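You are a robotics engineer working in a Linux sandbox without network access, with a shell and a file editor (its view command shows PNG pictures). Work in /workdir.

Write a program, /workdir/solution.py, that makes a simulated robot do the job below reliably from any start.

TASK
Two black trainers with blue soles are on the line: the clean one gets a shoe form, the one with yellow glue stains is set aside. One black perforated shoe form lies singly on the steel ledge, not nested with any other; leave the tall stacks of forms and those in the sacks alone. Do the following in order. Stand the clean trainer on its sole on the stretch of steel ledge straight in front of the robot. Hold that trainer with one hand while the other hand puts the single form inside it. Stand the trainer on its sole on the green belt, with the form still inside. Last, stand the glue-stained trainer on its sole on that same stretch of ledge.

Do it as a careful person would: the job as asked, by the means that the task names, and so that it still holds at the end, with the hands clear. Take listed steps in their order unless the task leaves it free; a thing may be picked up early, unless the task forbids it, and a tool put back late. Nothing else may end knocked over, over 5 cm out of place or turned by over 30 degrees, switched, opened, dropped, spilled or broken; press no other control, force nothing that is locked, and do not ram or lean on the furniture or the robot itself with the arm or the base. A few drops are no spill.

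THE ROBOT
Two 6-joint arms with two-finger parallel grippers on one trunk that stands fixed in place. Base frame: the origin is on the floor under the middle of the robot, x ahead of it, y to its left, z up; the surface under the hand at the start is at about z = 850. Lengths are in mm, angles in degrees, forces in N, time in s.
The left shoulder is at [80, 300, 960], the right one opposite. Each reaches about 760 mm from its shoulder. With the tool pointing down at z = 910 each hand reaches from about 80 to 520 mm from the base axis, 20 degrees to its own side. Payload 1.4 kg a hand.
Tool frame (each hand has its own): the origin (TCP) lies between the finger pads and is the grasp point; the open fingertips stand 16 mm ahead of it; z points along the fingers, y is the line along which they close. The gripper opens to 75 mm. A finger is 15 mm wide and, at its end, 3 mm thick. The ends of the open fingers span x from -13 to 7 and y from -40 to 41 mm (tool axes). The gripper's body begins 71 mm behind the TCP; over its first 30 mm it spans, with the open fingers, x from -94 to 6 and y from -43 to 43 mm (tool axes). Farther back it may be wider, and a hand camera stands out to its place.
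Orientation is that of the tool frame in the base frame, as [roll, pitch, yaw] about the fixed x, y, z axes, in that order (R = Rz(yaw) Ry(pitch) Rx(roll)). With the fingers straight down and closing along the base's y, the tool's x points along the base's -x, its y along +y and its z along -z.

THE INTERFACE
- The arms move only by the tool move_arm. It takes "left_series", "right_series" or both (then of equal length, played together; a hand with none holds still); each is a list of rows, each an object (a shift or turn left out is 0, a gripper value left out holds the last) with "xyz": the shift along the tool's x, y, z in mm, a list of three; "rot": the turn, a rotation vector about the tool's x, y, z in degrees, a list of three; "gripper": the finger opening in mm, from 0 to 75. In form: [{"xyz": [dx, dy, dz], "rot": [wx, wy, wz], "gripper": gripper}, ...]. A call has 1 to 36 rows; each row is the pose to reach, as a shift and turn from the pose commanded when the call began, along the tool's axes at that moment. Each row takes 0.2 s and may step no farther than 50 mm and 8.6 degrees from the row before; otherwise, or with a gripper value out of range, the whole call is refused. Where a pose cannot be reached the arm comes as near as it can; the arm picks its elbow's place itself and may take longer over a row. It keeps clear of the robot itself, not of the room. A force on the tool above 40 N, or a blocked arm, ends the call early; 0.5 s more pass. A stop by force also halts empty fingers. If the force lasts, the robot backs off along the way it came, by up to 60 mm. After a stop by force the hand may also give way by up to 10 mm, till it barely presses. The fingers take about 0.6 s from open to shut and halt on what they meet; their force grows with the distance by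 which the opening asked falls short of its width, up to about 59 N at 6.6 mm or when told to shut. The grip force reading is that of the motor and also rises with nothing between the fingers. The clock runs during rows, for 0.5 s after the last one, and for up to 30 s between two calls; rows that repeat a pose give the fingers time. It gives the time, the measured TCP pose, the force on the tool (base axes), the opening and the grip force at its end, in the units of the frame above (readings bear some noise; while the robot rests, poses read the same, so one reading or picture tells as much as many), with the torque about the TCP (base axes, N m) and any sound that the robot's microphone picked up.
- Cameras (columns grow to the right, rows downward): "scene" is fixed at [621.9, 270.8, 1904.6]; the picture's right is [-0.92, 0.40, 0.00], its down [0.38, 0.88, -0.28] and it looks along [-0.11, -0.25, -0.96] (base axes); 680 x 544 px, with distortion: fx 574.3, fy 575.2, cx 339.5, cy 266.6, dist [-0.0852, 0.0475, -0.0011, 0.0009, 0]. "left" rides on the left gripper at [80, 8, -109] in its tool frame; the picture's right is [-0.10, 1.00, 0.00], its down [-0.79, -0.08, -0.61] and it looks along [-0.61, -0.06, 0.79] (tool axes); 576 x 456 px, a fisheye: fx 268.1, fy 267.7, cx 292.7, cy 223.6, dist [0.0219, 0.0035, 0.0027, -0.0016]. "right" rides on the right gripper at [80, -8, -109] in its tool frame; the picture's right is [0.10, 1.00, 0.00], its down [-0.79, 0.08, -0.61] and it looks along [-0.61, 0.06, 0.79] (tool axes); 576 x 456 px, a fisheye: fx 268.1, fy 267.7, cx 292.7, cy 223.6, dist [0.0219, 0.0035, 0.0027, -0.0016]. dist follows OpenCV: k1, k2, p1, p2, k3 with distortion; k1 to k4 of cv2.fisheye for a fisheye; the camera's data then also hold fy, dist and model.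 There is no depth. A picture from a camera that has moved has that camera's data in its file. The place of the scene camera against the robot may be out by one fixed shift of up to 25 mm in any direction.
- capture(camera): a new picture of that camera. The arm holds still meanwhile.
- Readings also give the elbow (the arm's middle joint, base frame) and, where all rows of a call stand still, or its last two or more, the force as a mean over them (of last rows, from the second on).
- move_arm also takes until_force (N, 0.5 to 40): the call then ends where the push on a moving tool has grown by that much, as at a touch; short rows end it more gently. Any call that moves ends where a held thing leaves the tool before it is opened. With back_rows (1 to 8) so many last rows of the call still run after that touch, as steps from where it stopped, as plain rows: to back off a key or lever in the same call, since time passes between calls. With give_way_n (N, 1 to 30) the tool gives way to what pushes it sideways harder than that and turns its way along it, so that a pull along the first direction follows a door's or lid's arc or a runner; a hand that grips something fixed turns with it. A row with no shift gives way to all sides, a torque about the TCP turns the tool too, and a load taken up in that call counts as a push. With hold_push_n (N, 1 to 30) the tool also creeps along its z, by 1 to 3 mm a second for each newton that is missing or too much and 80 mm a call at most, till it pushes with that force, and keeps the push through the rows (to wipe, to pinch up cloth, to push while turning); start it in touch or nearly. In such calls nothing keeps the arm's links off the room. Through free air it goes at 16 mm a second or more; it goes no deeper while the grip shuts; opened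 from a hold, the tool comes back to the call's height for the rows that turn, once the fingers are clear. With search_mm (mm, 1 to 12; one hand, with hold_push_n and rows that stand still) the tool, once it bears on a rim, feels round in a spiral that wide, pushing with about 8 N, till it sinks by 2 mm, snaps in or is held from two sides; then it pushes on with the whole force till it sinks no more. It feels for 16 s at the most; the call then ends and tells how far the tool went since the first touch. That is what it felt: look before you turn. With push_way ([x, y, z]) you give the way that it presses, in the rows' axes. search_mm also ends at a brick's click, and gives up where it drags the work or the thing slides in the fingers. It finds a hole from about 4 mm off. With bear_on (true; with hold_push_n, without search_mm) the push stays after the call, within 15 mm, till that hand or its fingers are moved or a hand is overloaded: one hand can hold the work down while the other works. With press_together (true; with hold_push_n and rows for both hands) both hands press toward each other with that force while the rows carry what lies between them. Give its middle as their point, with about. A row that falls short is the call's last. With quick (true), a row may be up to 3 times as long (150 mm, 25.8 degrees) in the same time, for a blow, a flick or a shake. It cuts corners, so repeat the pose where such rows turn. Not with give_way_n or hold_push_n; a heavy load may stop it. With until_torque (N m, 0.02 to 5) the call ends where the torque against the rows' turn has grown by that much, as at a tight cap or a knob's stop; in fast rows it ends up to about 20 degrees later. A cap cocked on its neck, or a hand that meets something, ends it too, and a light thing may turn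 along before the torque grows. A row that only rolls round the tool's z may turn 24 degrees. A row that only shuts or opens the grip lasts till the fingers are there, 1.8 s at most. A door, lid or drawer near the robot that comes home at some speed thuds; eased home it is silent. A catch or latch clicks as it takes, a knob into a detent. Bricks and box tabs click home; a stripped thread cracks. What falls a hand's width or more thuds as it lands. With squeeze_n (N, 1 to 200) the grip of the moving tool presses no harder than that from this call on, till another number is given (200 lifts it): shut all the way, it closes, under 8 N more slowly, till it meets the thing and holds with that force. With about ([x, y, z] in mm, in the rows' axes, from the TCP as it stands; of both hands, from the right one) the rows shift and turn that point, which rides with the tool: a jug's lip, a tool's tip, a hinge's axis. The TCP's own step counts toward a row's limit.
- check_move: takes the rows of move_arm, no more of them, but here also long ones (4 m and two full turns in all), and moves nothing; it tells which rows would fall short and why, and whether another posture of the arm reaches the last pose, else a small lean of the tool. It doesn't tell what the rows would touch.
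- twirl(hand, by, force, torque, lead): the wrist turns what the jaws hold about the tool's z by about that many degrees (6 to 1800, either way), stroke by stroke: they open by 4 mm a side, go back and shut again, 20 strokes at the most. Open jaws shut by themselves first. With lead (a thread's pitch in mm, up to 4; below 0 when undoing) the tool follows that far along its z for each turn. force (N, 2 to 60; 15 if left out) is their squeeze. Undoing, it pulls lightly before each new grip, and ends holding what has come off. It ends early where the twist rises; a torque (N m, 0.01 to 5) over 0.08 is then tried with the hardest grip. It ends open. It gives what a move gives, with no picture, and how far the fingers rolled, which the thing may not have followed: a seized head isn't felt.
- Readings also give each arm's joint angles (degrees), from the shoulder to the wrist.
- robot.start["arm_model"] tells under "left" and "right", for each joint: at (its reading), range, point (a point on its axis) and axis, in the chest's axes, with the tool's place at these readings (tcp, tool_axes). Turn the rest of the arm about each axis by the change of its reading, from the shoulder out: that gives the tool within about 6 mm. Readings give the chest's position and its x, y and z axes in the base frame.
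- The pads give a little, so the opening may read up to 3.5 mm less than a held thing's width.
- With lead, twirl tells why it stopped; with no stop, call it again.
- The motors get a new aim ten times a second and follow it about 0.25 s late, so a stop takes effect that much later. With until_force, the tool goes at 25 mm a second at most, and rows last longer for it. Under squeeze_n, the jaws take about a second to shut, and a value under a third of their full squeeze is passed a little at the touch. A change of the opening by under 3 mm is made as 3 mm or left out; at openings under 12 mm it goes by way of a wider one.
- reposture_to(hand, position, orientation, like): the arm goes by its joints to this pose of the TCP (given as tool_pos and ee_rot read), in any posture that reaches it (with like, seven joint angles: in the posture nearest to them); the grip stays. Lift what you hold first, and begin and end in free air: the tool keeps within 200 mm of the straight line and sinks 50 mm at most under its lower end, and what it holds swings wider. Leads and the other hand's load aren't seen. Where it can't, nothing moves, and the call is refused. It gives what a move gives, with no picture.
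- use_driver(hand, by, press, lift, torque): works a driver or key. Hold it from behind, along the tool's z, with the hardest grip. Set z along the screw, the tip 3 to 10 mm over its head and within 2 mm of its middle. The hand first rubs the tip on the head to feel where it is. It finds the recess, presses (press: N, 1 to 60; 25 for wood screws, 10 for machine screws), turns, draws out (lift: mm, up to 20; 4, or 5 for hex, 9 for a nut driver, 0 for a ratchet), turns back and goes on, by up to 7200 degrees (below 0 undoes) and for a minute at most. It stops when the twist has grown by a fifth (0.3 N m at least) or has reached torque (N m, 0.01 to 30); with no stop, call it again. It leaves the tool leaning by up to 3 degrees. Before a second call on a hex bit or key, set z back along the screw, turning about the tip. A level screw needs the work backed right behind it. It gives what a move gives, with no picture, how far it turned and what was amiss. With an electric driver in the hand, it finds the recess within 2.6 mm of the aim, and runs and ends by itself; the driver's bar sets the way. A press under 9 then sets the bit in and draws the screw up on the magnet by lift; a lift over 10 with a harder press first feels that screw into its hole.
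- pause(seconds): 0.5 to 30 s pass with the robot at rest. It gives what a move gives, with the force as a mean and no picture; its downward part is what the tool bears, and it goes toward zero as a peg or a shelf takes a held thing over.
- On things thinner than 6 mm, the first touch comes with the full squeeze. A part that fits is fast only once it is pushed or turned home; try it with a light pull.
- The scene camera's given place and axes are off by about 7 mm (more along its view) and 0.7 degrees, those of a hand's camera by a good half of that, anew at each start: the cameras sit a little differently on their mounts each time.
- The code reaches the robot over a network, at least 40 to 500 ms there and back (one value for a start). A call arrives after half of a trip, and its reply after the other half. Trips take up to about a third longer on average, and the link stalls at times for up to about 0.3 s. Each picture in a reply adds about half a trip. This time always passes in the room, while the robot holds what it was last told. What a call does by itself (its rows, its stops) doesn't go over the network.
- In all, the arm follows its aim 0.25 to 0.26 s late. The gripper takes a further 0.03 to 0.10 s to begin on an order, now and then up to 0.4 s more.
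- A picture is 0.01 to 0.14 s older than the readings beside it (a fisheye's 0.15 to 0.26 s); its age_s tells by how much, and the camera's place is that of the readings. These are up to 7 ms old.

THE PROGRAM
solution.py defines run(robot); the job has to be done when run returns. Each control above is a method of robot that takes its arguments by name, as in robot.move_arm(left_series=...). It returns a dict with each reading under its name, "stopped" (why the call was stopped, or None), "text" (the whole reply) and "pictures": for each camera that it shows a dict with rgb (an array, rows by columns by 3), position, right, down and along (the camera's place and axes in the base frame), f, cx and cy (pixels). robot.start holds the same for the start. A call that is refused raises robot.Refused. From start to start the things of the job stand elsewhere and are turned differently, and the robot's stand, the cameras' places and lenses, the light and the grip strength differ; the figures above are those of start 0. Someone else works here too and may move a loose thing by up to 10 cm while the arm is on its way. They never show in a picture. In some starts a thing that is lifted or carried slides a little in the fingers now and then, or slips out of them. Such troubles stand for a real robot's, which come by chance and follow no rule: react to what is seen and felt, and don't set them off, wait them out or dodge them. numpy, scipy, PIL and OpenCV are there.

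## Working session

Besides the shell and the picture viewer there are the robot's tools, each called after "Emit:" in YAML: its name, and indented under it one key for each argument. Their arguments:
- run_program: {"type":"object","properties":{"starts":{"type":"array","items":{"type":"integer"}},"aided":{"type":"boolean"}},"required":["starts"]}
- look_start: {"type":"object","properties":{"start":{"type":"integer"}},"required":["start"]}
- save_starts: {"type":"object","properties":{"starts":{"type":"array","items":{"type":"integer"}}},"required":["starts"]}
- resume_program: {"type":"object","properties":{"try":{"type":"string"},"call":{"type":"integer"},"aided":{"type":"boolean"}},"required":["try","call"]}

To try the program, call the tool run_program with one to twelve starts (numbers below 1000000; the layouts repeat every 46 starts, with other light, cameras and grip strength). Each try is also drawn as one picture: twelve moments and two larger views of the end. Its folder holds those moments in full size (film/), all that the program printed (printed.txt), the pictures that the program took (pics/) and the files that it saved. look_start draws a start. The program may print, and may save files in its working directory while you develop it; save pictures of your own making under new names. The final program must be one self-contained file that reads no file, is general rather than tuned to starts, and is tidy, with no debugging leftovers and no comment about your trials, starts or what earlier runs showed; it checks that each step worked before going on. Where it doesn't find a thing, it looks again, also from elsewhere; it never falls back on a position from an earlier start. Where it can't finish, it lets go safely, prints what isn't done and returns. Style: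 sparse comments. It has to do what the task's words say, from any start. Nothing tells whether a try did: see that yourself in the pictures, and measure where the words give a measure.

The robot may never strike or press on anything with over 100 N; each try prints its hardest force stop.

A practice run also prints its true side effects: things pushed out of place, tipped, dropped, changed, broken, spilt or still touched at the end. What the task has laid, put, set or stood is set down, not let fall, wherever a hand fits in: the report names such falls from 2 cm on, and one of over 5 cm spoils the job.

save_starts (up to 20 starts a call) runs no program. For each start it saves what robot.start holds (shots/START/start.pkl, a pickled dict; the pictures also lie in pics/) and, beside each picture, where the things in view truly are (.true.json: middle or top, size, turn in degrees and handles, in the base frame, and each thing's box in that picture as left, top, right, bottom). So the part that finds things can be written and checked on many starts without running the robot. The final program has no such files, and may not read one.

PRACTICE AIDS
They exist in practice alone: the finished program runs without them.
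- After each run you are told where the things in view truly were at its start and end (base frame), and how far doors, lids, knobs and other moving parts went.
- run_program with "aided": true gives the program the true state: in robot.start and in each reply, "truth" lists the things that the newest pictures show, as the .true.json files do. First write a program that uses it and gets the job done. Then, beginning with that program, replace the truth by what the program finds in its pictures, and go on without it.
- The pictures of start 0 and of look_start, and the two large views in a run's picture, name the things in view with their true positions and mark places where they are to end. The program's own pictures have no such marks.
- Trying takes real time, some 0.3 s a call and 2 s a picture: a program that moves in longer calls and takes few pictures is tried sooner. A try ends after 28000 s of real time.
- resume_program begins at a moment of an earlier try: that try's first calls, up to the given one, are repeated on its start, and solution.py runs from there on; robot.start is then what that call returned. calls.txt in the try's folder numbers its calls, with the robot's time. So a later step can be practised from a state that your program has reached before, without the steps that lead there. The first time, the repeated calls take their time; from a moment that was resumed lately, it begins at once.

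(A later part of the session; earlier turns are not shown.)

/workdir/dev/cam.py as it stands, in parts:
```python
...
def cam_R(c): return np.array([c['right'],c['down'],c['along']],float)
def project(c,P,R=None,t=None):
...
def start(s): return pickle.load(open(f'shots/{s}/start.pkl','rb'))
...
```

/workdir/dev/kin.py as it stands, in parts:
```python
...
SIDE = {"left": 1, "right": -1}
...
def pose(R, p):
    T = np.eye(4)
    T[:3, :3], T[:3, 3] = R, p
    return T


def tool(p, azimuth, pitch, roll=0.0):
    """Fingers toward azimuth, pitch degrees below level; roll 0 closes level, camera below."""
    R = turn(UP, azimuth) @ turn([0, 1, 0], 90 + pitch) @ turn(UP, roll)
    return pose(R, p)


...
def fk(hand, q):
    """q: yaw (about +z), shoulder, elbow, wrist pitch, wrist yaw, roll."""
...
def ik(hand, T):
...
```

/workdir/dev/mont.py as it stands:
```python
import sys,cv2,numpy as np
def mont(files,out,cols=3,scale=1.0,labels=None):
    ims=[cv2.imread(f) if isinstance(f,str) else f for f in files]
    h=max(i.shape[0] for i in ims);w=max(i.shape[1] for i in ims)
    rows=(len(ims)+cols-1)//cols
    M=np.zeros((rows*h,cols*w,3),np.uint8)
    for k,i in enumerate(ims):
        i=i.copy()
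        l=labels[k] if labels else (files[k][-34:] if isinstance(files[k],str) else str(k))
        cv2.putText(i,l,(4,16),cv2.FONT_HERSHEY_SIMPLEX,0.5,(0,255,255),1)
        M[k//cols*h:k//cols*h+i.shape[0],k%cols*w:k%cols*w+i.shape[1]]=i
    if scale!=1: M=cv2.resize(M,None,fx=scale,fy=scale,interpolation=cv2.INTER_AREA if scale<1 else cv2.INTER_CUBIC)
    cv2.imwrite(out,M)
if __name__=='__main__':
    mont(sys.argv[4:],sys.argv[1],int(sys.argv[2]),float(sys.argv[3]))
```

View /workdir/view/a.png

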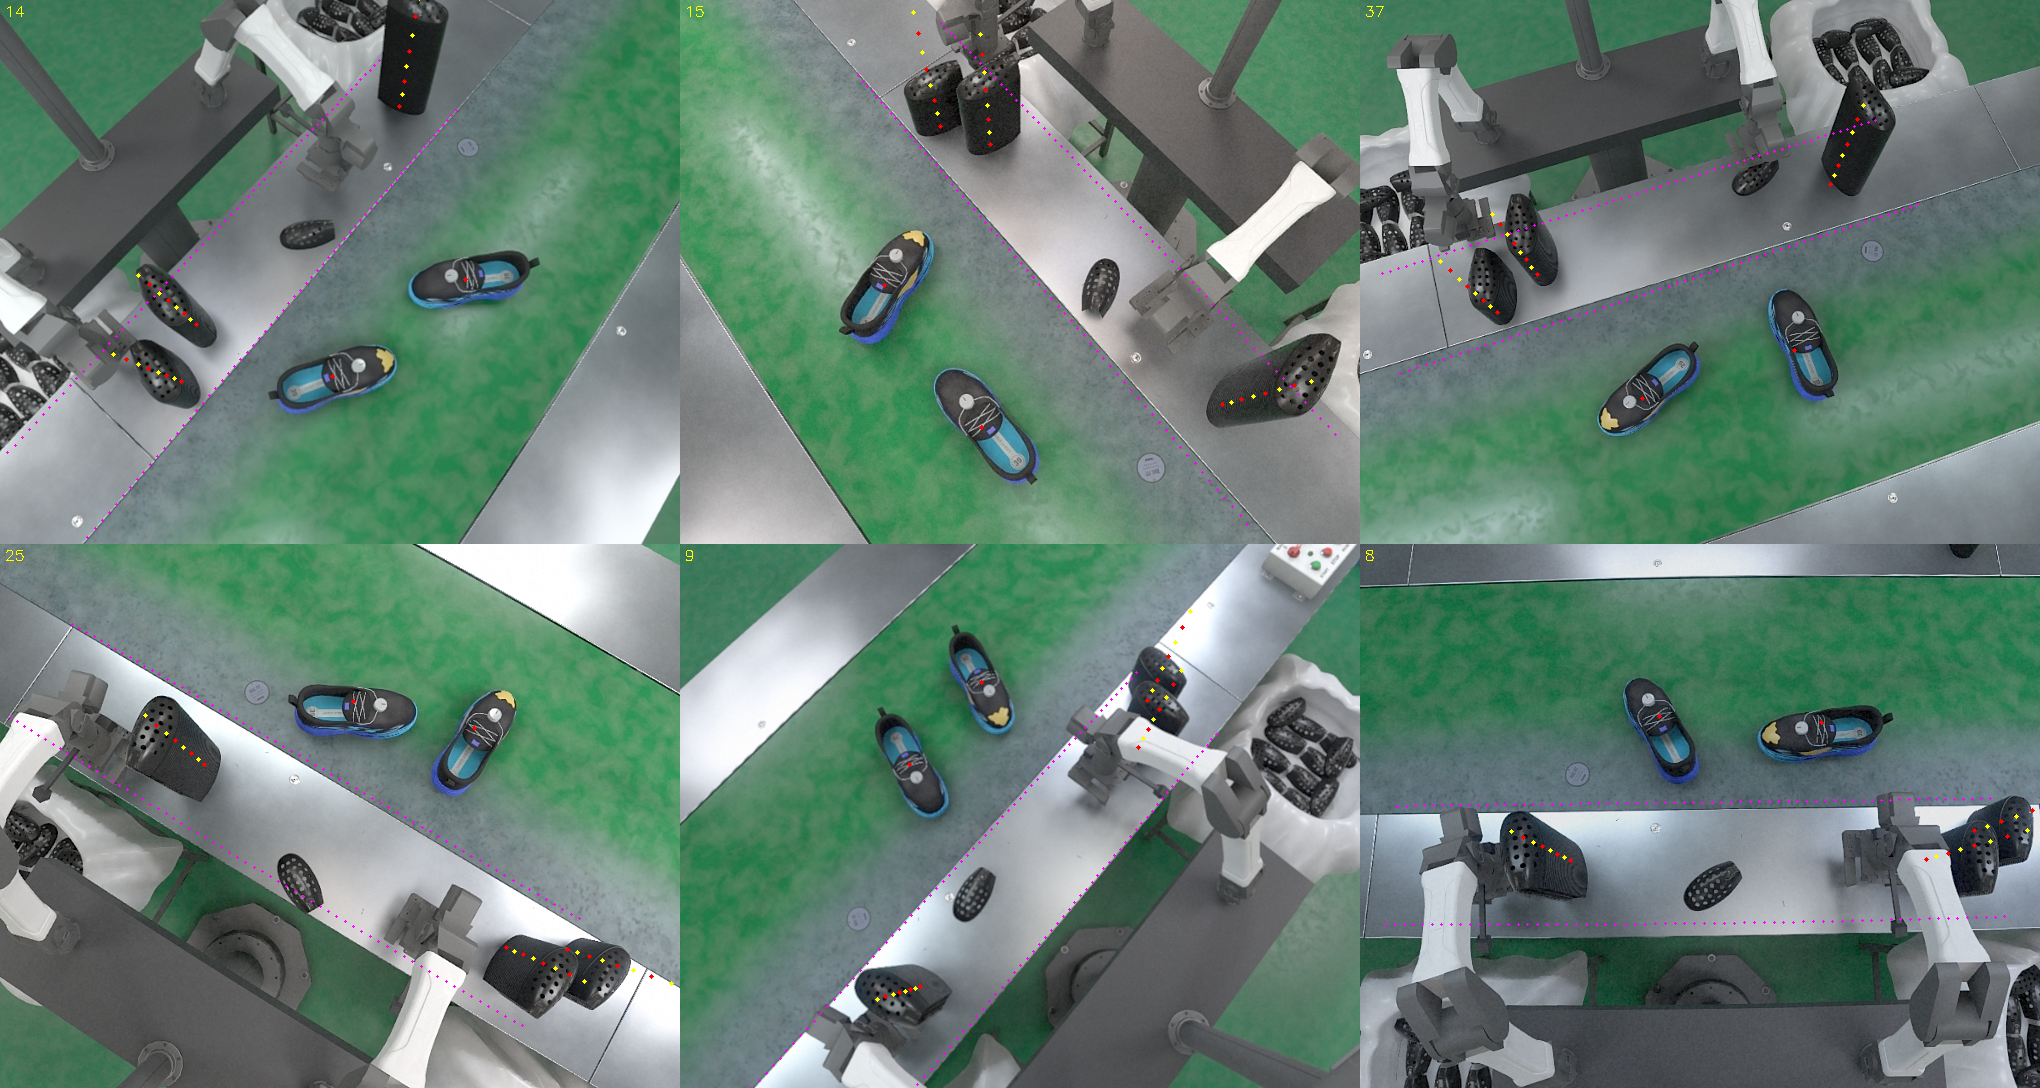

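```bash
cd /workdir; cat > dev/xlib.py <<'E'

import pickle
np.set_printoptions(precision=1, suppress=True, linewidth=160)


def read_pose(r, hand):
    return pose(Rot.from_euler("xyz", r[hand + "_ee_rot"], degrees=True).as_matrix(), r[hand + "_tool_pos"])


def gap(A, B):
    return np.linalg.norm(A[:3, 3] - B[:3, 3]), np.degrees(Rot.from_matrix(A[:3, :3].T @ B[:3, :3]).magnitude())


class Arm:
    def __init__(self, robot, hand):
        self.robot, self.hand = robot, hand
        self.last = robot.start
        self.cmd = read_pose(robot.start, hand)

    def at(self):
        return read_pose(self.last, self.hand)

    def play(self, path, grip=None, **kw):
        for i in range(0, len(path), 36):
            rows = []
            for T in path[i:i + 36]:
                D = np.linalg.inv(self.cmd) @ T
                row = {"xyz": D[:3, 3].tolist(), "rot": np.degrees(Rot.from_matrix(D[:3, :3]).as_rotvec()).tolist()}
                if grip is not None:
                    row["gripper"] = grip
                rows.append(row)
            self.last = self.robot.move_arm(**{self.hand + "_series": rows}, **kw)
            self.cmd = path[i:i + 36][-1]
            if self.last["stopped"]:
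                print("STOP", self.last["stopped"])
                self.cmd = self.at()
                break
        return self.last

    def line(self, T, step=35, **kw):
        d, a = gap(self.cmd, T)
        n = int(max(d / step, a / 7, 1) + 0.999)
        v = Rot.from_matrix(self.cmd[:3, :3].T @ T[:3, :3]).as_rotvec()
        return self.play([pose(self.cmd[:3, :3] @ Rot.from_rotvec(v * s).as_matrix(), self.cmd[:3, 3] * (1 - s) + T[:3, 3] * s)
                          for s in np.arange(1, n + 1) / n], **kw)

    def joint(self, T, **kw):
        a, b = ik(self.hand, self.cmd)[0], ik(self.hand, T)[0]
        n = 1
        while True:
            path = [self.cmd] + [fk(self.hand, a + (b - a) * s)[0] for s in np.arange(1, n + 1) / n]
            g = np.array([gap(A, B) for A, B in zip(path, path[1:])]).max(0)
            if g[0] < 42 and g[1] < 7.5:
                return self.play(path[1:], **kw)
            n += 1

    def grip(self, w, n=1, **kw):
        return self.play([self.cmd] * n, grip=w, **kw)

    def show(self, tag=""):
        h, r = self.hand, self.last
        E = np.linalg.inv(self.cmd) @ self.at()
        print(tag, h[0], "t%.1f" % r["time_s"], np.array(r[h + "_tool_pos"]), "err", self.at()[:3, 3] - self.cmd[:3, 3],
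              np.degrees(Rot.from_matrix(self.at()[:3, :3] @ self.cmd[:3, :3].T).as_rotvec()), "F", np.array(r[h + "_contact_force"]),
              "gap", r[h + "_finger_gap"], r[h + "_grip_force"])


LOG = []


def snap(robot, cam, tag=""):
    r = robot.capture(camera=cam)
    LOG.append((tag, cam, {k: v for k, v in r.items()}))
    return r


def save():
    pickle.dump(LOG, open("log.pkl", "wb"))


def thing(r, name):
    t = r["truth"]
    t = t["things"] if isinstance(t, dict) else t
    x = [x for x in t if x["name"] == name][0]
    return np.array(x["centre"]), x["yaw"] + 90


def view_pose(hand, target, az, el, dist, roll=0):
    R = tool([0, 0, 0], az, el, roll)[:3, :3]
    cam = np.array([80, 8 * SIDE[hand], -109.0])
    look = np.array([-np.sin(np.radians(13)), 0, np.cos(np.radians(13))])
    return pose(R, np.array(target) - R @ (cam + dist * look))
E
cat > dev/x1.py <<'E'


def run(robot):
    R = Arm(robot, "right")
    print(type(robot.start.get("truth")))
    g, _ = thing(robot.start, "glue-stained trainer")
    f, _ = thing(robot.start, "shoe form")
    r = R.line(pose(R.cmd[:3, :3], R.cmd[:3, 3] + [0, 0, 100]))
    print(r["text"]); print(r.keys(), r["pictures"].keys())
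    R.show()
    for name, c, dist in (("g", g, 290), ("f", f, 230)):
        for el in ((75, 55, 35) if name == "g" else (80, 55, 35)):
            azs = (-50, -25, 0, 25, 50, 75) if name == "g" else (-20, 10, 40, 70, 100)
            for az in azs[::1 if el != 55 else -1]:
                T = view_pose("right", c, az, el, dist)
                q, m, l = ik("right", T)
                if m < 3 or l < 3 or q[0] < -8:
                    print("skip", name, az, el, q, m); continue
                R.joint(T)
                R.show(f"{name} {az} {el}")
                snap(robot, "right", f"{name} {az} {el}")
    r = snap(robot, "scene")
    print(r["text"])
    save()
E
cat dev/kin.py dev/xlib.py dev/x1.py > solution.py
python3 - <<'E'
exec(open('/workdir/solution.py').read())
for name,c,dist in (("g",[670,-266,903],290),("f",[463,-62,869],230)):
  for el in (80,55,35):
    for az in ((-50, -25, 0, 25, 50, 75) if name == "g" else (-20, 10, 40, 70, 100)):
        T=view_pose('right',c,az,el,dist);q,m,l=ik('right',T);print(name,az,el,T[:3,3],q,round(m),round(l),fk('right',q)[1][3])
E
```

```text
g -50 80 [ 666.1 -248.9 1076.5] [  3.8  58.4  13.8 101.9  -8.1  53.4] -175 -14 [ 526.5 -269.2 1156.8]
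g -25 80 [ 659.2 -252.2 1076.5] [ 3.9 58.2 13.8 99.3 -4.8 28.6] -169 -11 [ 528.7 -267.8 1159.3]
g 0 80 [ 654.4 -258.  1076.5] [ 4.  58.  13.8 98.3 -0.7  3.9] -164 -10 [ 529.3 -267.6 1161.1]
g 25 80 [ 652.5 -265.3 1076.5] [  3.8  57.8  13.8  99.1   3.6 -20.9] -162 -11 [ 528.  -268.7 1161.9]
g 50 80 [ 653.8 -272.8 1076.5] [  3.6  57.8  13.8 101.5   7.2 -46. ] -163 -13 [ 525.  -270.9 1161.5]
g 75 80 [ 658.2 -279.  1076.5] [  3.3  58.   13.8 105.1   9.5 -71.5] -166 -17 [ 521.  -273.8 1160. ]
g -50 55 [ 619.9 -193.9 1053.6] [ 16.3  57.   13.8  93.5 -31.7  61.8] -83 -5 [ 514.2 -167.4 1169.8]
g -25 55 [ 594.1 -221.8 1053.6] [ 12.2  53.7  13.8  83.4 -20.3  31.9] -23 5 [ 521.3 -200.3 1201.2]
g 0 55 [ 582.5 -258.  1053.6] [ 5.2 44.  29.8 71.3 -3.   4.3] 5 17 [ 522.4 -258.  1215. ]
g 25 55 [ 587.4 -295.7 1053.6] [ -2.6  52.5  13.8  81.9  15.4 -23.1] -6 6 [ 528.1 -320.9 1211.4]
g 50 55 [ 607.7 -327.9 1053.6] [ -8.3  55.3  13.8  90.7  29.2 -52.9] -54 -3 [ 525.2 -367.6 1184.4]
g 75 55 [ 639.6 -348.4 1053.6] [-10.7  59.1  13.8 104.1  34.9 -84.7] -125 -16 [ 518.9 -386.6 1151.1]
g -50 35 [ 590.2 -158.4 1014.6] [ 26.4  61.4  13.8  86.3 -52.8  67.1] -17 2 [ 504.9  -79.5 1137.5]
g -25 35 [ 552.2 -202.2 1014.6] [ 20.3  20.5  85.3  29.  -35.6  30.1] 97 52 [ 450.9 -155.  1145.7]
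g 0 35 [ 536.3 -258.  1014.6] [  6.6   8.  103.3  13.9  -5.4   3.8] 150 72 [ 424.6 -258.  1145.7]
g 25 35 [ 545.4 -315.3 1014.6] [ -9.2  13.5  95.5  21.2  27.4 -21.3] 126 61 [ 444.2 -362.5 1145.7]
g 50 35 [ 577.9 -363.3 1014.6] [-18.5  39.6  53.2  59.5  49.6 -55.5] 30 29 [ 506.1 -448.9 1145.7]
g 75 35 [ 627.7 -393.1 1014.6] [-20.5  65.4  13.8 108.6  54.6 -99.5] -105 -21 [ 509.1 -467.6 1101.9]
f -20 80 [473.1 -57.2 987.3] [ 29.2  59.4  13.8 100.3  -7.6  48.8] -18 -12 [ 472.5  -69.4 1149.8]
f 10 80 [469.3 -52.8 987.3] [30.6 59.4 13.8 97.5 -3.5 20.3] -17 -9 [ 470.1  -57.9 1150.2]
f 40 80 [463.9 -50.8 987.3] [31.9 59.2 13.8 97.2  1.4 -8. ] -14 -9 [ 464.1  -48.4 1151.7]
f 70 80 [458.2 -51.9 987.3] [ 32.9  58.8  13.8  99.4   6.  -36.6] -9 -11 [ 456.1  -43.4 1154.1]
f 100 80 [453.8 -55.7 987.3] [ 33.4  58.4  13.8 103.8   9.2 -66.3] -4 -16 [ 448.3  -44.2 1156.7]
f -20 55 [425.5 -39.8 979.5] [ 42.3  27.8  72.   62.2 -30.5  57.3] 65 26 [ 368.9  -19.2 1140.9]
f 10 55 [419.4 -61.6 979.5] [ 37.2  14.5  92.   41.6 -15.2  22.8] 116 46 [ 360.2  -72.  1140.9]
f 40 55 [425.  -83.4 979.5] [29.2 11.3 96.4 37.8  6.2 -8.9] 128 50 [ 378.9 -122.1 1140.9]
f 70 55 [440.8 -99.5 979.5] [ 21.8  18.7  85.6  50.7  25.3 -42.5] 98 37 [ 420.2 -156.1 1140.9]
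f 100 55 [ 462.6 -105.6  979.5] [ 18.1  37.   56.8  80.5  34.6 -80.1] 36 7 [ 473.  -164.8 1140.9]
f -20 35 [392.4 -27.8 958.2] [ 53.8  20.   95.3  43.  -51.9  63.1] 125 36 [ 287.4   10.4 1089.3]
f 10 35 [384.7 -67.7 958.2] [ 44.8  -2.3 126.2   6.6 -27.8  21.7] 229 49 [ 274.7  -87.1 1089.3]
f 40 35 [ 398.  -106.1  958.2] [ 25.8  -7.7 132.1   1.4  11.6  -8.2] 252 43 [ 312.5 -177.9 1089.3]
f 70 35 [ 428.8 -132.6  958.2] [ 10.7   6.9 113.8  23.3  44.8 -44. ] 184 43 [ 390.6 -237.6 1089.3]
f 100 35 [ 468.7 -140.3  958.2] [  6.6  38.7  65.8  80.3  54.9 -95.9] 52 8 [ 488.1 -250.3 1089.3]
```

```bash
cd /workdir; sed -i 's/((75, 55, 35) if name == "g" else (80, 55, 35))/((52, 40, 28) if name == "g" else (70, 50, 30))/; s/(-50, -25, 0, 25, 50, 75) if/(-40, -25, -10, 5, 20) if/; s/el != 55/el not in (40, 50)/; s/q\[0\] < -8/q[0] < -6/' dev/x1.py; cat dev/kin.py dev/xlib.py dev/x1.py > solution.py
```

```text
(no output)
```

Emit:
run_program:
  starts: [38]
  aided: true

```text
start 38: the program ran to its end; ended at 42 s after 54 calls; force stops 0; side effects: none; picture: runs/004_start38/film.png
truly, at the start (base frame, mm): trainer middle [656.0, 67.0, 903.0], turned 16.0 degrees; steel ledge top [430.0, -50.0, 850.0], turned -90.0 degrees; shoe form middle [463.0, -62.0, 869.0], turned 175.0 degrees; green belt top [840.0, 100.0, 848.0], turned -90.0 degrees; glue-stained trainer middle [670.0, -266.0, 903.0], turned 5.0 degrees; shoe form middle [436.0, 296.0, 884.0], turned -78.0 degrees; shoe form middle [436.0, 296.0, 892.0], turned -78.0 degrees; shoe form middle [436.0, 296.0, 877.0], turned -78.0 degrees; shoe form middle [436.0, 296.0, 899.0], turned -78.0 degrees; shoe form middle [436.0, 296.0, 869.0], turned -78.0 degrees; shoe form middle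 [436.0, 296.0, 906.0], turned -78.0 degrees; shoe form middle [436.0, 296.0, 914.0], turned -78.0 degrees; shoe form middle [436.0, 296.0, 921.0], turned -78.0 degrees; shoe form middle [436.0, 296.0, 929.0], turned -78.0 degrees; shoe form middle [436.0, 296.0, 936.0], turned -78.0 degrees; shoe form middle [436.0, 296.0, 944.0], turned -78.0 degrees
truly, at the end (base frame, mm): trainer middle [656.0, 67.0, 903.0], turned 16.0 degrees; steel ledge top [430.0, -50.0, 850.0], turned -90.0 degrees; shoe form middle [463.0, -62.0, 869.0], turned 175.0 degrees; green belt top [840.0, 100.0, 848.0], turned -90.0 degrees; glue-stained trainer middle [670.0, -266.0, 903.0], turned 5.0 degrees; shoe form middle [436.0, 296.0, 884.0], turned -78.0 degrees; shoe form middle [436.0, 296.0, 892.0], turned -78.0 degrees; shoe form middle [436.0, 296.0, 877.0], turned -78.0 degrees; shoe form middle [436.0, 296.0, 899.0], turned -78.0 degrees; shoe form middle [436.0, 296.0, 869.0], turned -78.0 degrees; shoe form middle [436.0, 296.0, 906.0], turned -78.0 degrees; shoe form middle [436.0, 296.0, 914.0], turned -78.0 degrees; shoe form middle [436.0, 296.0, 921.0], turned -78.0 degrees; shoe form middle [436.0, 296.0, 929.0], turned -78.0 degrees; shoe form middle [436.0, 296.0, 936.0], turned -78.0 degrees; shoe form middle [436.0, 296.0, 944.0], turned -78.0 degrees
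truly, parts that move: lacing dial turns from 0 (shut) to 180 (open) degrees: 0 at the start, 0 to 0 on the way, 0 at the end
 0.1
g 5 40 r t7.9 [ 546.6 -270.3 1022.1] err [ 0.3 -1.5 -3.8] [-0.2  0.6  0.3] F [ 2.3 -0.8  0.7] gap 74.9 0.1
g -10 40 r t9.2 [ 548.6 -236.5 1027. ] err [-1.2  0.2  1.1] [ 0.1 -0.3  0.2] F [-2.8 -1.2 -1.1] gap 74.9 0.0
g -25 40 r t10.5 [ 560.3 -206.  1027.7] err [-1.2  0.6  1.8] [ 0.3 -0.1  0.6] F [-0.9 -1.1  0.3] gap 74.9 0.0
g -40 40 r t11.9 [ 579.9 -181.2 1028.2] err [-0.7 -0.7  2.3] [ 0.5 -0.1  0.3] F [-12.7  -7.4  -6.4] gap 74.9 0.1
g -40 28 r t13.1 [ 562.9 -164.9  985. ] err [ -0.2   0.9 -12.5] [-0.3  1.4  0.1] F [ 8.2  4.7 -0.2] gap 74.9 0.1
g -25 28 r t14.4 [ 542.3 -194.9  994.1] err [ 1.5  2.  -3.4] [-0.3  0.1 -0.1] F [ 3.3  3.2 -0.2] gap 74.9 0.1
g -10 28 r t15.8 [ 527.5 -232.2  994.3] err [ 0.2  0.5 -3.2] [-0.3  0.5 -0.3] F [6.8 2.4 1.1] gap 74.9 0.1
g 5 28 r t17.1 [ 525.1 -270.4  994.4] err [ 1.6  0.4 -3.1] [ 0.   0.5 -0.3] F [5.2 0.6 1.8] gap 74.9 0.1
skip g 20 28 [ -8.4   6.3 113.6   1.2  24.9 -14.3] 183.77817522435487
f -20 70 r t19.6 [451.5 -51.7 991.4] err [-2.2 -1.6  4.6] [ 0.4 -0.   0. ] F [-9.6 -7.6 -5.1] gap 74.9 0.1
f 10 70 r t21.3 [448.9 -54.6 983.4] err [-0.1  1.7 -3.4] [-0.5  0.4 -0.1] F [9.2 6.8 3. ] gap 74.9 0.2
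f 40 70 r t23.0 [448.2 -63.2 982. ] err [ 0.2  0.9 -4.8] [-0.5  0.2 -0.1] F [9.1 5.9 2.5] gap 74.9 0.0
f 70 70 r t24.8 [450.4 -71.1 989. ] err [-0.7  0.2  2.2] [-0.  -0.6 -0.3] F [-9.7 -4.5 -4.6] gap 74.9 0.1
skip f 100 70 [ 27.5  44.5  40.   89.3  19.  -71.5] 13.517730826626007
f 100 50 r t26.5 [ 466.7 -114.7  976.1] err [2.5 0.2 0.8] [-0.3 -0.5 -0.4] F [1.5 0.9 1.4] gap 74.9 0.1
f 70 50 r t28.1 [ 439.  -108.3  973. ] err [ 1.4  0.1 -2.3] [0.4 0.5 0.3] F [9.1 1.3 1.4] gap 74.9 0.0
f 40 50 r t29.8 [419.2 -89.1 974.4] err [ 1.4  0.4 -0.9] [-0.1  0.3  0.2] F [6.7 3.6 1.4] gap 74.9 0.0
f 10 50 r t31.6 [410.1 -65.3 977.4] err [ 0.  -2.1  2.1] [0.3 0.1 0.4] F [-0.3  1.5 -0.3] gap 74.9 0.1
f -20 50 r t33.3 [415.6 -37.4 977.6] err [-1.  -0.8  2.3] [0.6 0.1 0.4] F [-4.5 -6.2 -2.9] gap 74.9 0.0
f -20 30 r t34.5 [386.3 -23.4 949.6] err [ 1.   1.8 -1.4] [-0.3  0.6  0.4] F [1.5 3.1 1.3] gap 74.9 0.1
f 10 30 r t36.2 [378.5 -67.1 949.5] err [ 1.1  1.9 -1.5] [-0.3  0.2 -0.5] F [ 2.5  3.9 -0.3] gap 74.9 0.1
f 40 30 r t37.9 [ 392.5 -109.5  949.9] err [ 0.2  1.4 -1.1] [-0.3  0.4 -0.3] F [ 4.   3.6 -0.3] gap 74.9 0.1
f 70 30 r t39.7 [ 425.6 -139.7  949.6] err [-0.6 -0.  -1.4] [-0.2 -0.2 -0.4] F [-8.4  1.7 -0.8] gap 74.9 0.0
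f 100 30 r t41.4 [ 467.5 -148.3  952. ] err [-2.5 -0.7  1. ] [-0.4  0.   0.2] F [-8.3  1.2 -1.7] gap 74.9 0.0
taken
```

```bash
cd /workdir; ls runs/004_start38 runs/004_start38/pics | head -30; head -c 2500 runs/004_start38/printed.txt; head -5 runs/004_start38/calls.txt; cat > dev/showlog.py <<'E'
import sys,pickle,cv2,numpy as np
sys.path.insert(0,'dev')
from mont import mont
L=pickle.load(open(sys.argv[1]+'/log.pkl','rb'))
idx=eval(sys.argv[2]) if len(sys.argv)>2 else range(len(L))
cols=int(sys.argv[3]) if len(sys.argv)>3 else 3
sc=float(sys.argv[4]) if len(sys.argv)>4 else 1
ims=[];lab=[]
for i in idx:
    tag,cam,r=L[i];im=r['pictures'][cam]['rgb'][...,::-1]
    ims.append((255*(im/255.)**0.7).astype(np.uint8));lab.append(f'{i} {cam} {tag}')
mont(ims,'view/a.png',cols,sc,lab)
E
python3 dev/showlog.py runs/004_start38 "[0,1,2,4,7,9,13,15,17,19,21,25]" 4 0.85
```

```text
runs/004_start38:
calls.txt
film
film.png
log.pkl
pics
printed.txt
solution.py

runs/004_start38/pics:
000_left.json
000_left.png
000_right.json
000_right.png
000_scene.json
000_scene.png
003_right.json
003_right.png
005_right.json
005_right.png
008_right.json
008_right.png
010_right.json
010_right.png
012_right.json
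012_right.png
014_right.json
014_right.png
017_right.json
017_right.png
<class 'list'>
time_s: 1.2
left_tool_pos: [378.0, 411.9, 885.7]
left_ee_rot: [179.6, 0.2, 180.0]
left_contact_force: [0.1, 0.0, 0.4]
left_wrist_torque: [0.02, 0.01, -0.01]
left_finger_gap: 74.9
left_grip_force: 0.0
left_joint angles: [-17.1, 25.9, 0.0, 94.2, 59.5, 90.3, -17.0]
left_elbow: [189.9, 339.9, 1197.0]
right_tool_pos: [392.1, -296.9, 978.3]
right_ee_rot: [179.6, -1.8, -179.4]
right_contact_force: [-2.7, -0.5, -3.1]
right_wrist_torque: [0.02, -0.07, 0.01]
right_finger_gap: 74.9
right_grip_force: 0.0
right_joint angles: [0.3, 25.1, 0.0, 74.6, 82.1, 89.6, -0.2]
right_elbow: [191.9, -298.9, 1198.9]
right joints allow a turn about the tool's z of: [120.0, -120.0]
chest position: [0.3, -0.1, 959.8]
chest axes: [[1.0, 0.0, 0.0], [0.0, 1.0, 0.0], [0.0, 0.0, 1.0]]
dict_keys(['stopped', 'text', 'time_s', 'left_tool_pos', 'left_ee_rot', 'left_contact_force', 'left_wrist_torque', 'left_finger_gap', 'left_grip_force', 'left_joint angles', 'left_elbow', 'right_tool_pos', 'right_ee_rot', 'right_contact_force', 'right_wrist_torque', 'right_finger_gap', 'right_grip_force', 'right_joint angles', 'right_elbow', "right joints allow a turn about the tool's z of", 'chest position', 'chest axes', 'truth', 'pictures']) dict_keys([])
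 r t1.2 [ 392.1 -296.9  978.3] err [-1.8  0.4 -6. ] [-0.   1.1  0.1] F [-2.7 -0.5 -3.1] gap 74.9 0.0
skip g -40 52 [ 16.5  55.7  13.8  87.2 -30.9  50. ] -42.47544066023147
skip g -25 52 [ 13.4  53.5  13.8  81.2 -22.5  32. ] -5.199253790384432
g -10 52 r t3.0 [ 573.6 -241.9 1051.9] err [-4.  -0.3  3. ] [0.2 0.3 0.2] F [-9.5 -2.3 -5.3] gap 74.9 0.1
g 5 52 r t4.2 [ 575.5 -267.  1045.4] err [ 1.1 -0.7 -3.5] [-0.3  0.6 -0.3] F [11.9  1.7  5.5] gap 74.9 0.1
g 20 52 r t5.5 [ 577.5 -290.7 1053.4] err [-0.3  0.4  4.5] [-0.1 -0.5 -0.4] F [-1.5  1.2  1.1] gap 74.9 0.1
g 20 40 r t6.6 [ 551.9 -301.7 1020.2] err [ 0.7 -1.  -5.7] [-0.2  0.8 -0. ] F [ 7.2 -1.7  1.3] gap 74.9 0.1
g 5 40 r t7.9 [ 546.6 -270.3 1022.1] err [ 0.3 -1.5 -3.8] [-0.2  0.6  0.3] F [ 2.3 -0.8  0.7] gap 74.9 0.1
g -10 40 r t9.2 [ 548.6 -236.5 1027. ] err [-1.2  0.2  1.1] [ 0.1 -0.3  0.2] F [-2.8 -1.2 -1.1] gap 74.9 0.0
g -25 40 r t10.5 [ 560.3 -206.  1027.7] err [-1.2  0.6  1.8] [ 0.3 -0.1  0.6] F [-0.9 -1.1  0.3] gap 74.9 0.0
g -40 40 r t11.9 [ 579.9 -181.2 1028.2] err [-0.7 -0.7  2.3] [ 0.5 -0.1  0.3] F [-12.7  -7.4  -6.4] gap 74.9 0.1
g -40 28 r t13.1 [ 562.9 -164.9  985. ] err [ -0.2   0.9 -12.5] [-0.3  1.4  0.1] F [ 8.2  4.7 -0.2] gap 74.9 0.1
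g -25 28 r t14.4 [ 542.3 -194.9  994.11 1.2 s move_arm
2 3.0 s move_arm
3 3.0 s capture
4 4.2 s move_arm
5 4.3 s capture
```

View /workdir/view/a.png

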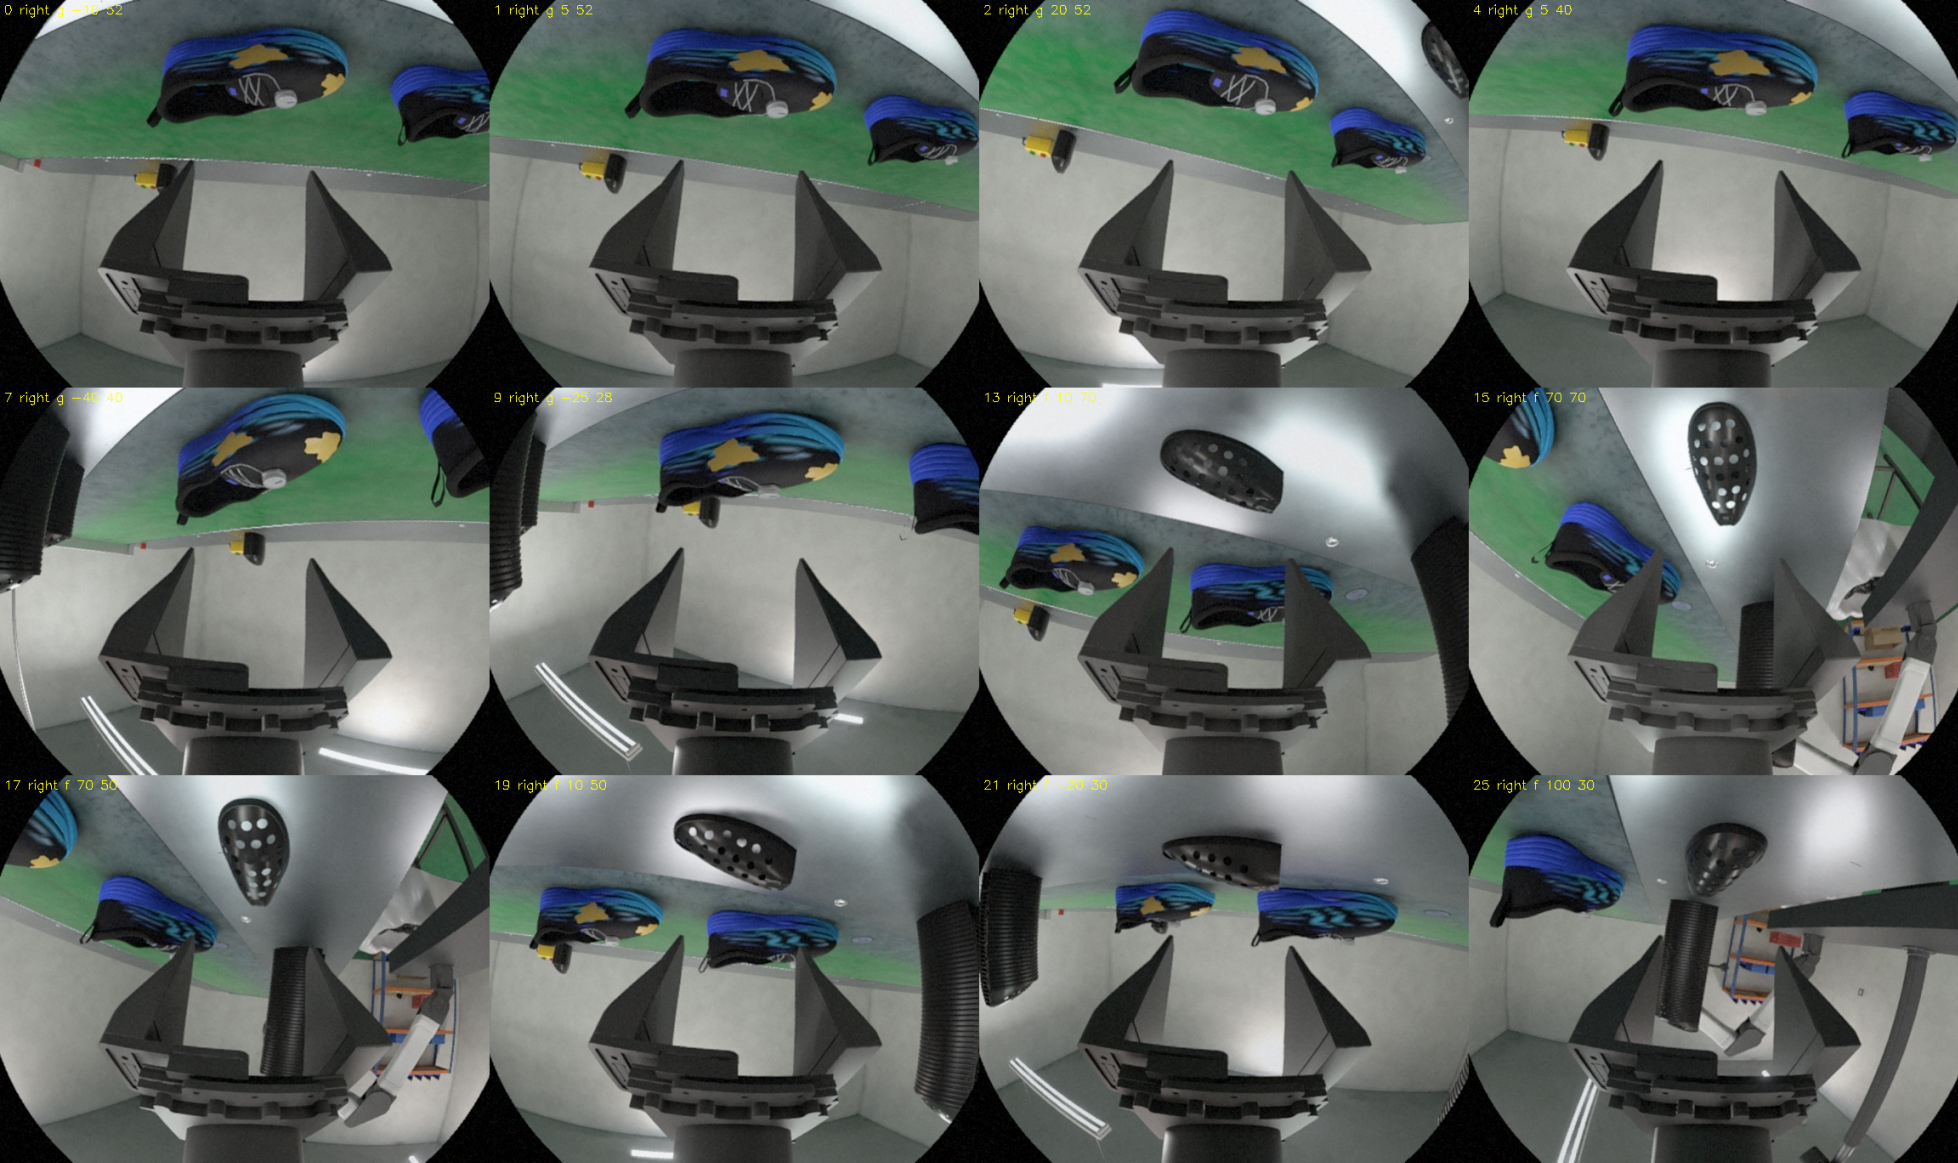

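```bash
cd /workdir; python3 - <<'E'
import pickle,cv2,numpy as np,sys
sys.path.insert(0,'dev')
from cam import *
from mont import mont
L=pickle.load(open('runs/004_start38/log.pkl','rb'))
print(L[1][2]['truth'][:3])
ims=[]
for i in (1,7,9,13,15,21):
    tag,cam,r=L[i];c=r['pictures'][cam];im=(255*(c['rgb'][...,::-1]/255.)**0.7).astype(np.uint8).copy()
    for x in (305,555):
        for u in project(c,[[x,y,850] for y in range(-900,900,20)]): cv2.circle(im,tuple(int(a) for a in u),1,(255,0,255),-1)
    for x in (1110,):
        for u in project(c,[[x,y,850] for y in range(-900,900,20)]): cv2.circle(im,tuple(int(a) for a in u),1,(255,0,255),-1)
    for P in ([670,-266,903],[656,67,903],[463,-62,869]): cv2.circle(im,tuple(int(a) for a in project(c,P)[0]),2,(0,0,255),-1)
    for P in ([0,37.5,16],[0,-37.5,16]):
        from kin import *
        T=pose(Rot.from_euler('xyz',r['right_ee_rot'],degrees=True).as_matrix(),r['right_tool_pos'])
        cv2.circle(im,tuple(int(a) for a in project(c,T[:3,:3]@P+T[:3,3])[0]),2,(0,0,255),-1)
    ims.append(im)
mont(ims,'view/a.png',3,1.15)
E
```

```text
[{'name': 'trainer', 'centre': [656.0, 67.0, 903.0], 'size': [96.0, 261.0, 111.0], 'yaw': 16.0, 'tilt': 0, 'foot_top_z': [848.0, 959.0]}, {'name': 'steel ledge', 'top': [430.0, -50.0, 850.0], 'size': [580.0, 250.0], 'yaw': -90.0}, {'name': 'shoe form', 'centre': [463.0, -62.0, 869.0], 'size': [69.0, 125.0, 39.0], 'yaw': 175.0, 'tilt': 0, 'foot_top_z': [850.0, 889.0]}]Traceback (most recent call last):
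  File "<stdin>", line 17, in <module>
KeyError: 'right_ee_rot'
```

View /workdir/view/a.png

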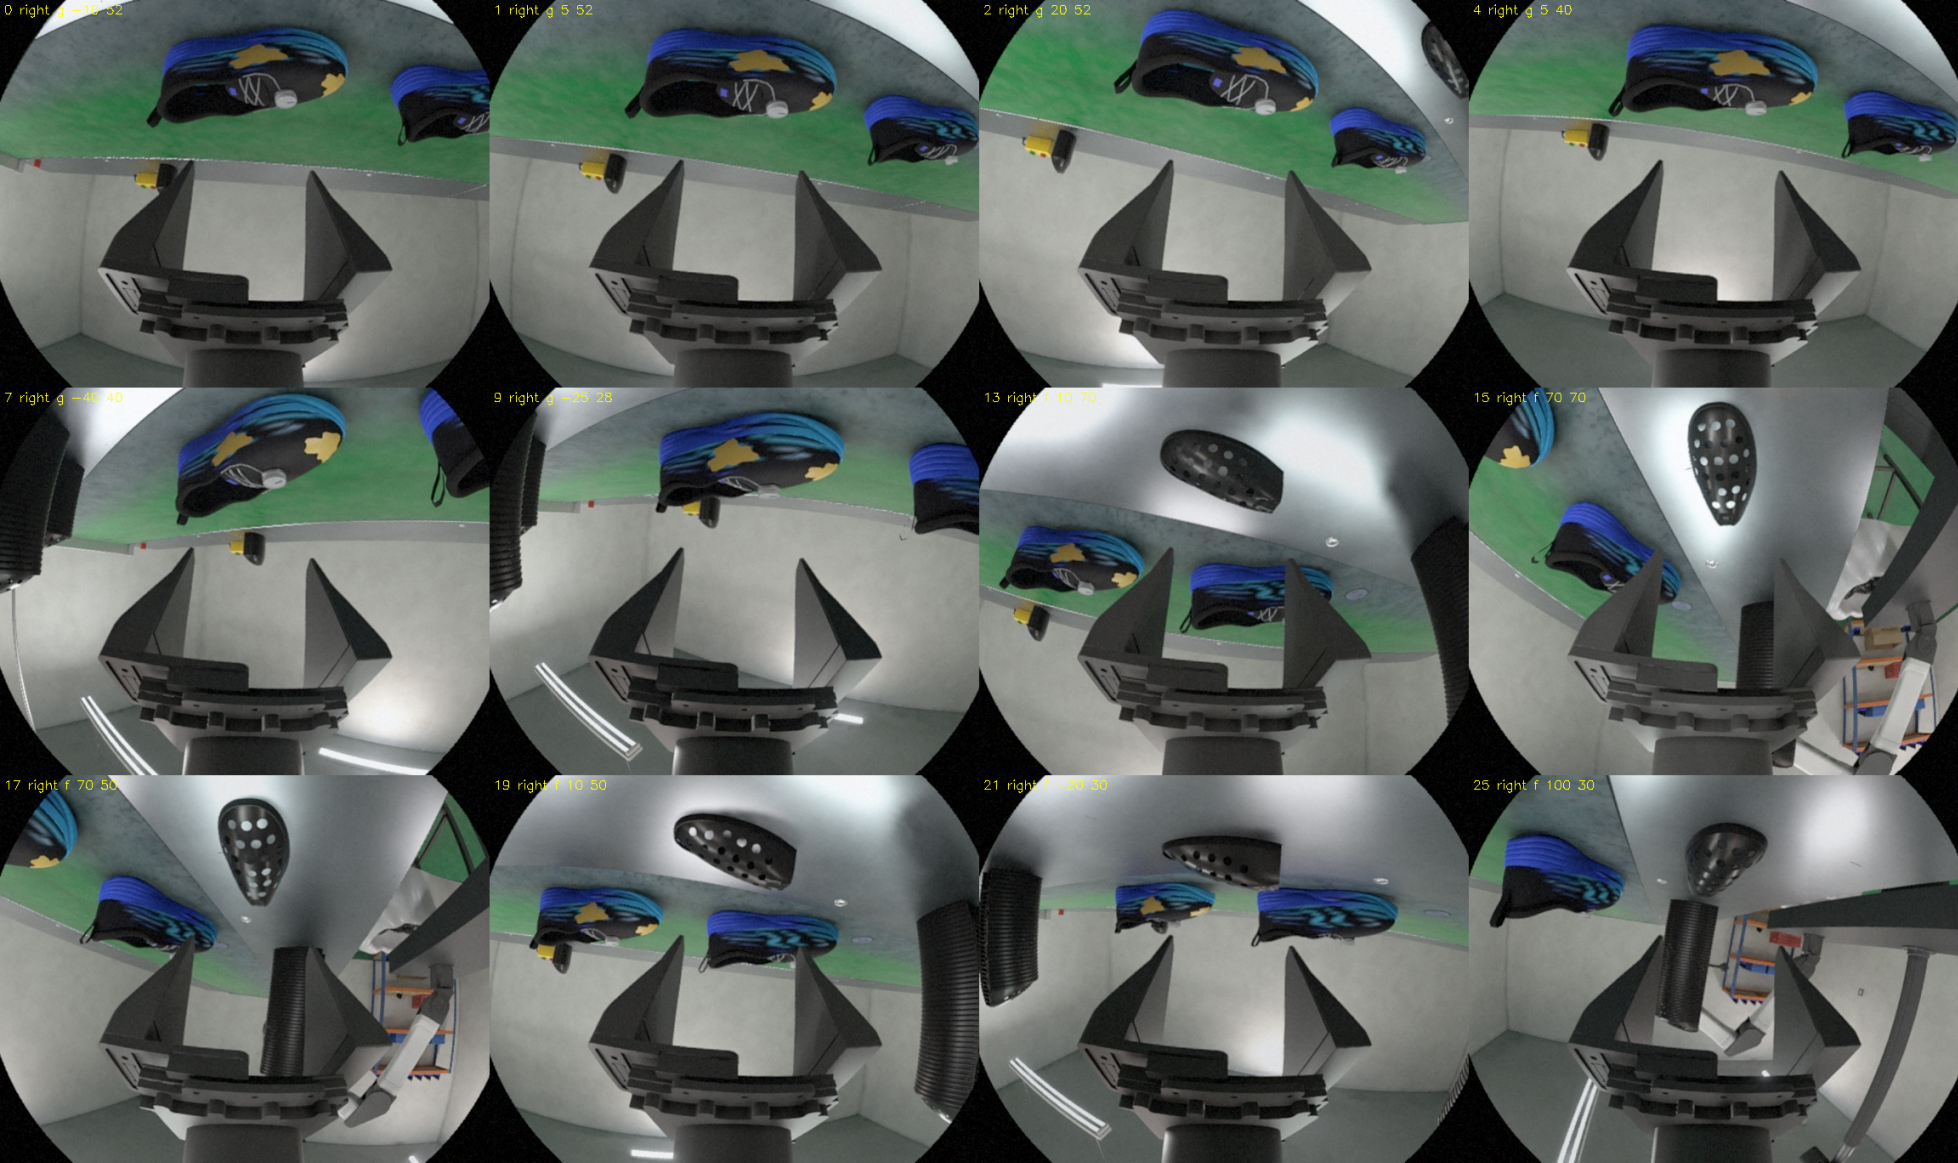

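```bash
cd /workdir; python3 - <<'E'
import pickle,cv2,numpy as np,sys
sys.path.insert(0,'dev')
from cam import *
from kin import *
from mont import mont
np.set_printoptions(precision=3,suppress=True)
for s in (38,0,1):
  d=start(s)
  for h in SIDE:
    c=d['pictures'][h];T=pose(Rot.from_euler('xyz',d[h+'_ee_rot'],degrees=True).as_matrix(),d[h+'_tool_pos'])
    M=np.linalg.inv(T)@pose(cam_R(c).T,c['position']);print(s,h,M[:3].ravel(),c['f'],c['cx'],c['cy'],c['dist'])
    if s==38 and h=='right':M0=M
L=pickle.load(open('runs/004_start38/log.pkl','rb'))
print(L[1][2].keys())
ims=[]
for i in (1,7,9,13,15,21):
    tag,cam,r=L[i];c=r['pictures'][cam];im=(255*(c['rgb'][...,::-1]/255.)**0.7).astype(np.uint8).copy()
    for x in (305,555,1110):
        for u in project(c,[[x,y,850] for y in range(-900,900,20)]): cv2.circle(im,tuple(int(a) for a in u),1,(255,0,255),-1)
    for P in ([670,-266,903],[656,67,903],[463,-62,869]): cv2.circle(im,tuple(int(a) for a in project(c,P)[0]),2,(0,0,255),-1)
    T=pose(cam_R(c).T,c['position'])@np.linalg.inv(M0)
    for P in ([0,37.5,16],[0,-37.5,16]):
        cv2.circle(im,tuple(int(a) for a in project(c,T[:3,:3]@P+T[:3,3])[0]),2,(0,0,255),-1)
    ims.append(im)
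mont(ims,'view/a.png',3,1)
E
```

```text
38 left [  -0.097   -0.787   -0.61    81.018    0.995   -0.078   -0.059    9.266
   -0.001   -0.612    0.791 -109.621] 268.1 292.7 223.6 [ 0.022  0.004  0.003 -0.002]
38 right [   0.098   -0.787   -0.609   79.621    0.995    0.077    0.061   -7.853
   -0.001   -0.612    0.791 -109.493] 268.1 292.7 223.6 [ 0.022  0.004  0.003 -0.002]
0 left [  -0.097   -0.787   -0.61    80.673    0.995   -0.078   -0.058    6.695
   -0.001   -0.613    0.791 -109.18 ] 268.1 292.7 223.6 [ 0.022  0.004  0.003 -0.002]
0 right [   0.098   -0.787   -0.609   80.391    0.995    0.077    0.061   -7.719
   -0.001   -0.612    0.79  -109.287] 268.1 292.7 223.6 [ 0.022  0.004  0.003 -0.002]
1 left [  -0.098   -0.787   -0.609   79.085    0.995   -0.078   -0.059    6.839
   -0.      -0.612    0.791 -109.879] 268.1 292.7 223.6 [ 0.022  0.004  0.003 -0.002]
1 right [   0.096   -0.788   -0.608   80.724    0.995    0.076    0.059   -7.894
   -0.001   -0.611    0.791 -109.599] 268.1 292.7 223.6 [ 0.022  0.004  0.003 -0.002]
dict_keys(['stopped', 'text', 'taken', 'truth', 'pictures'])
```

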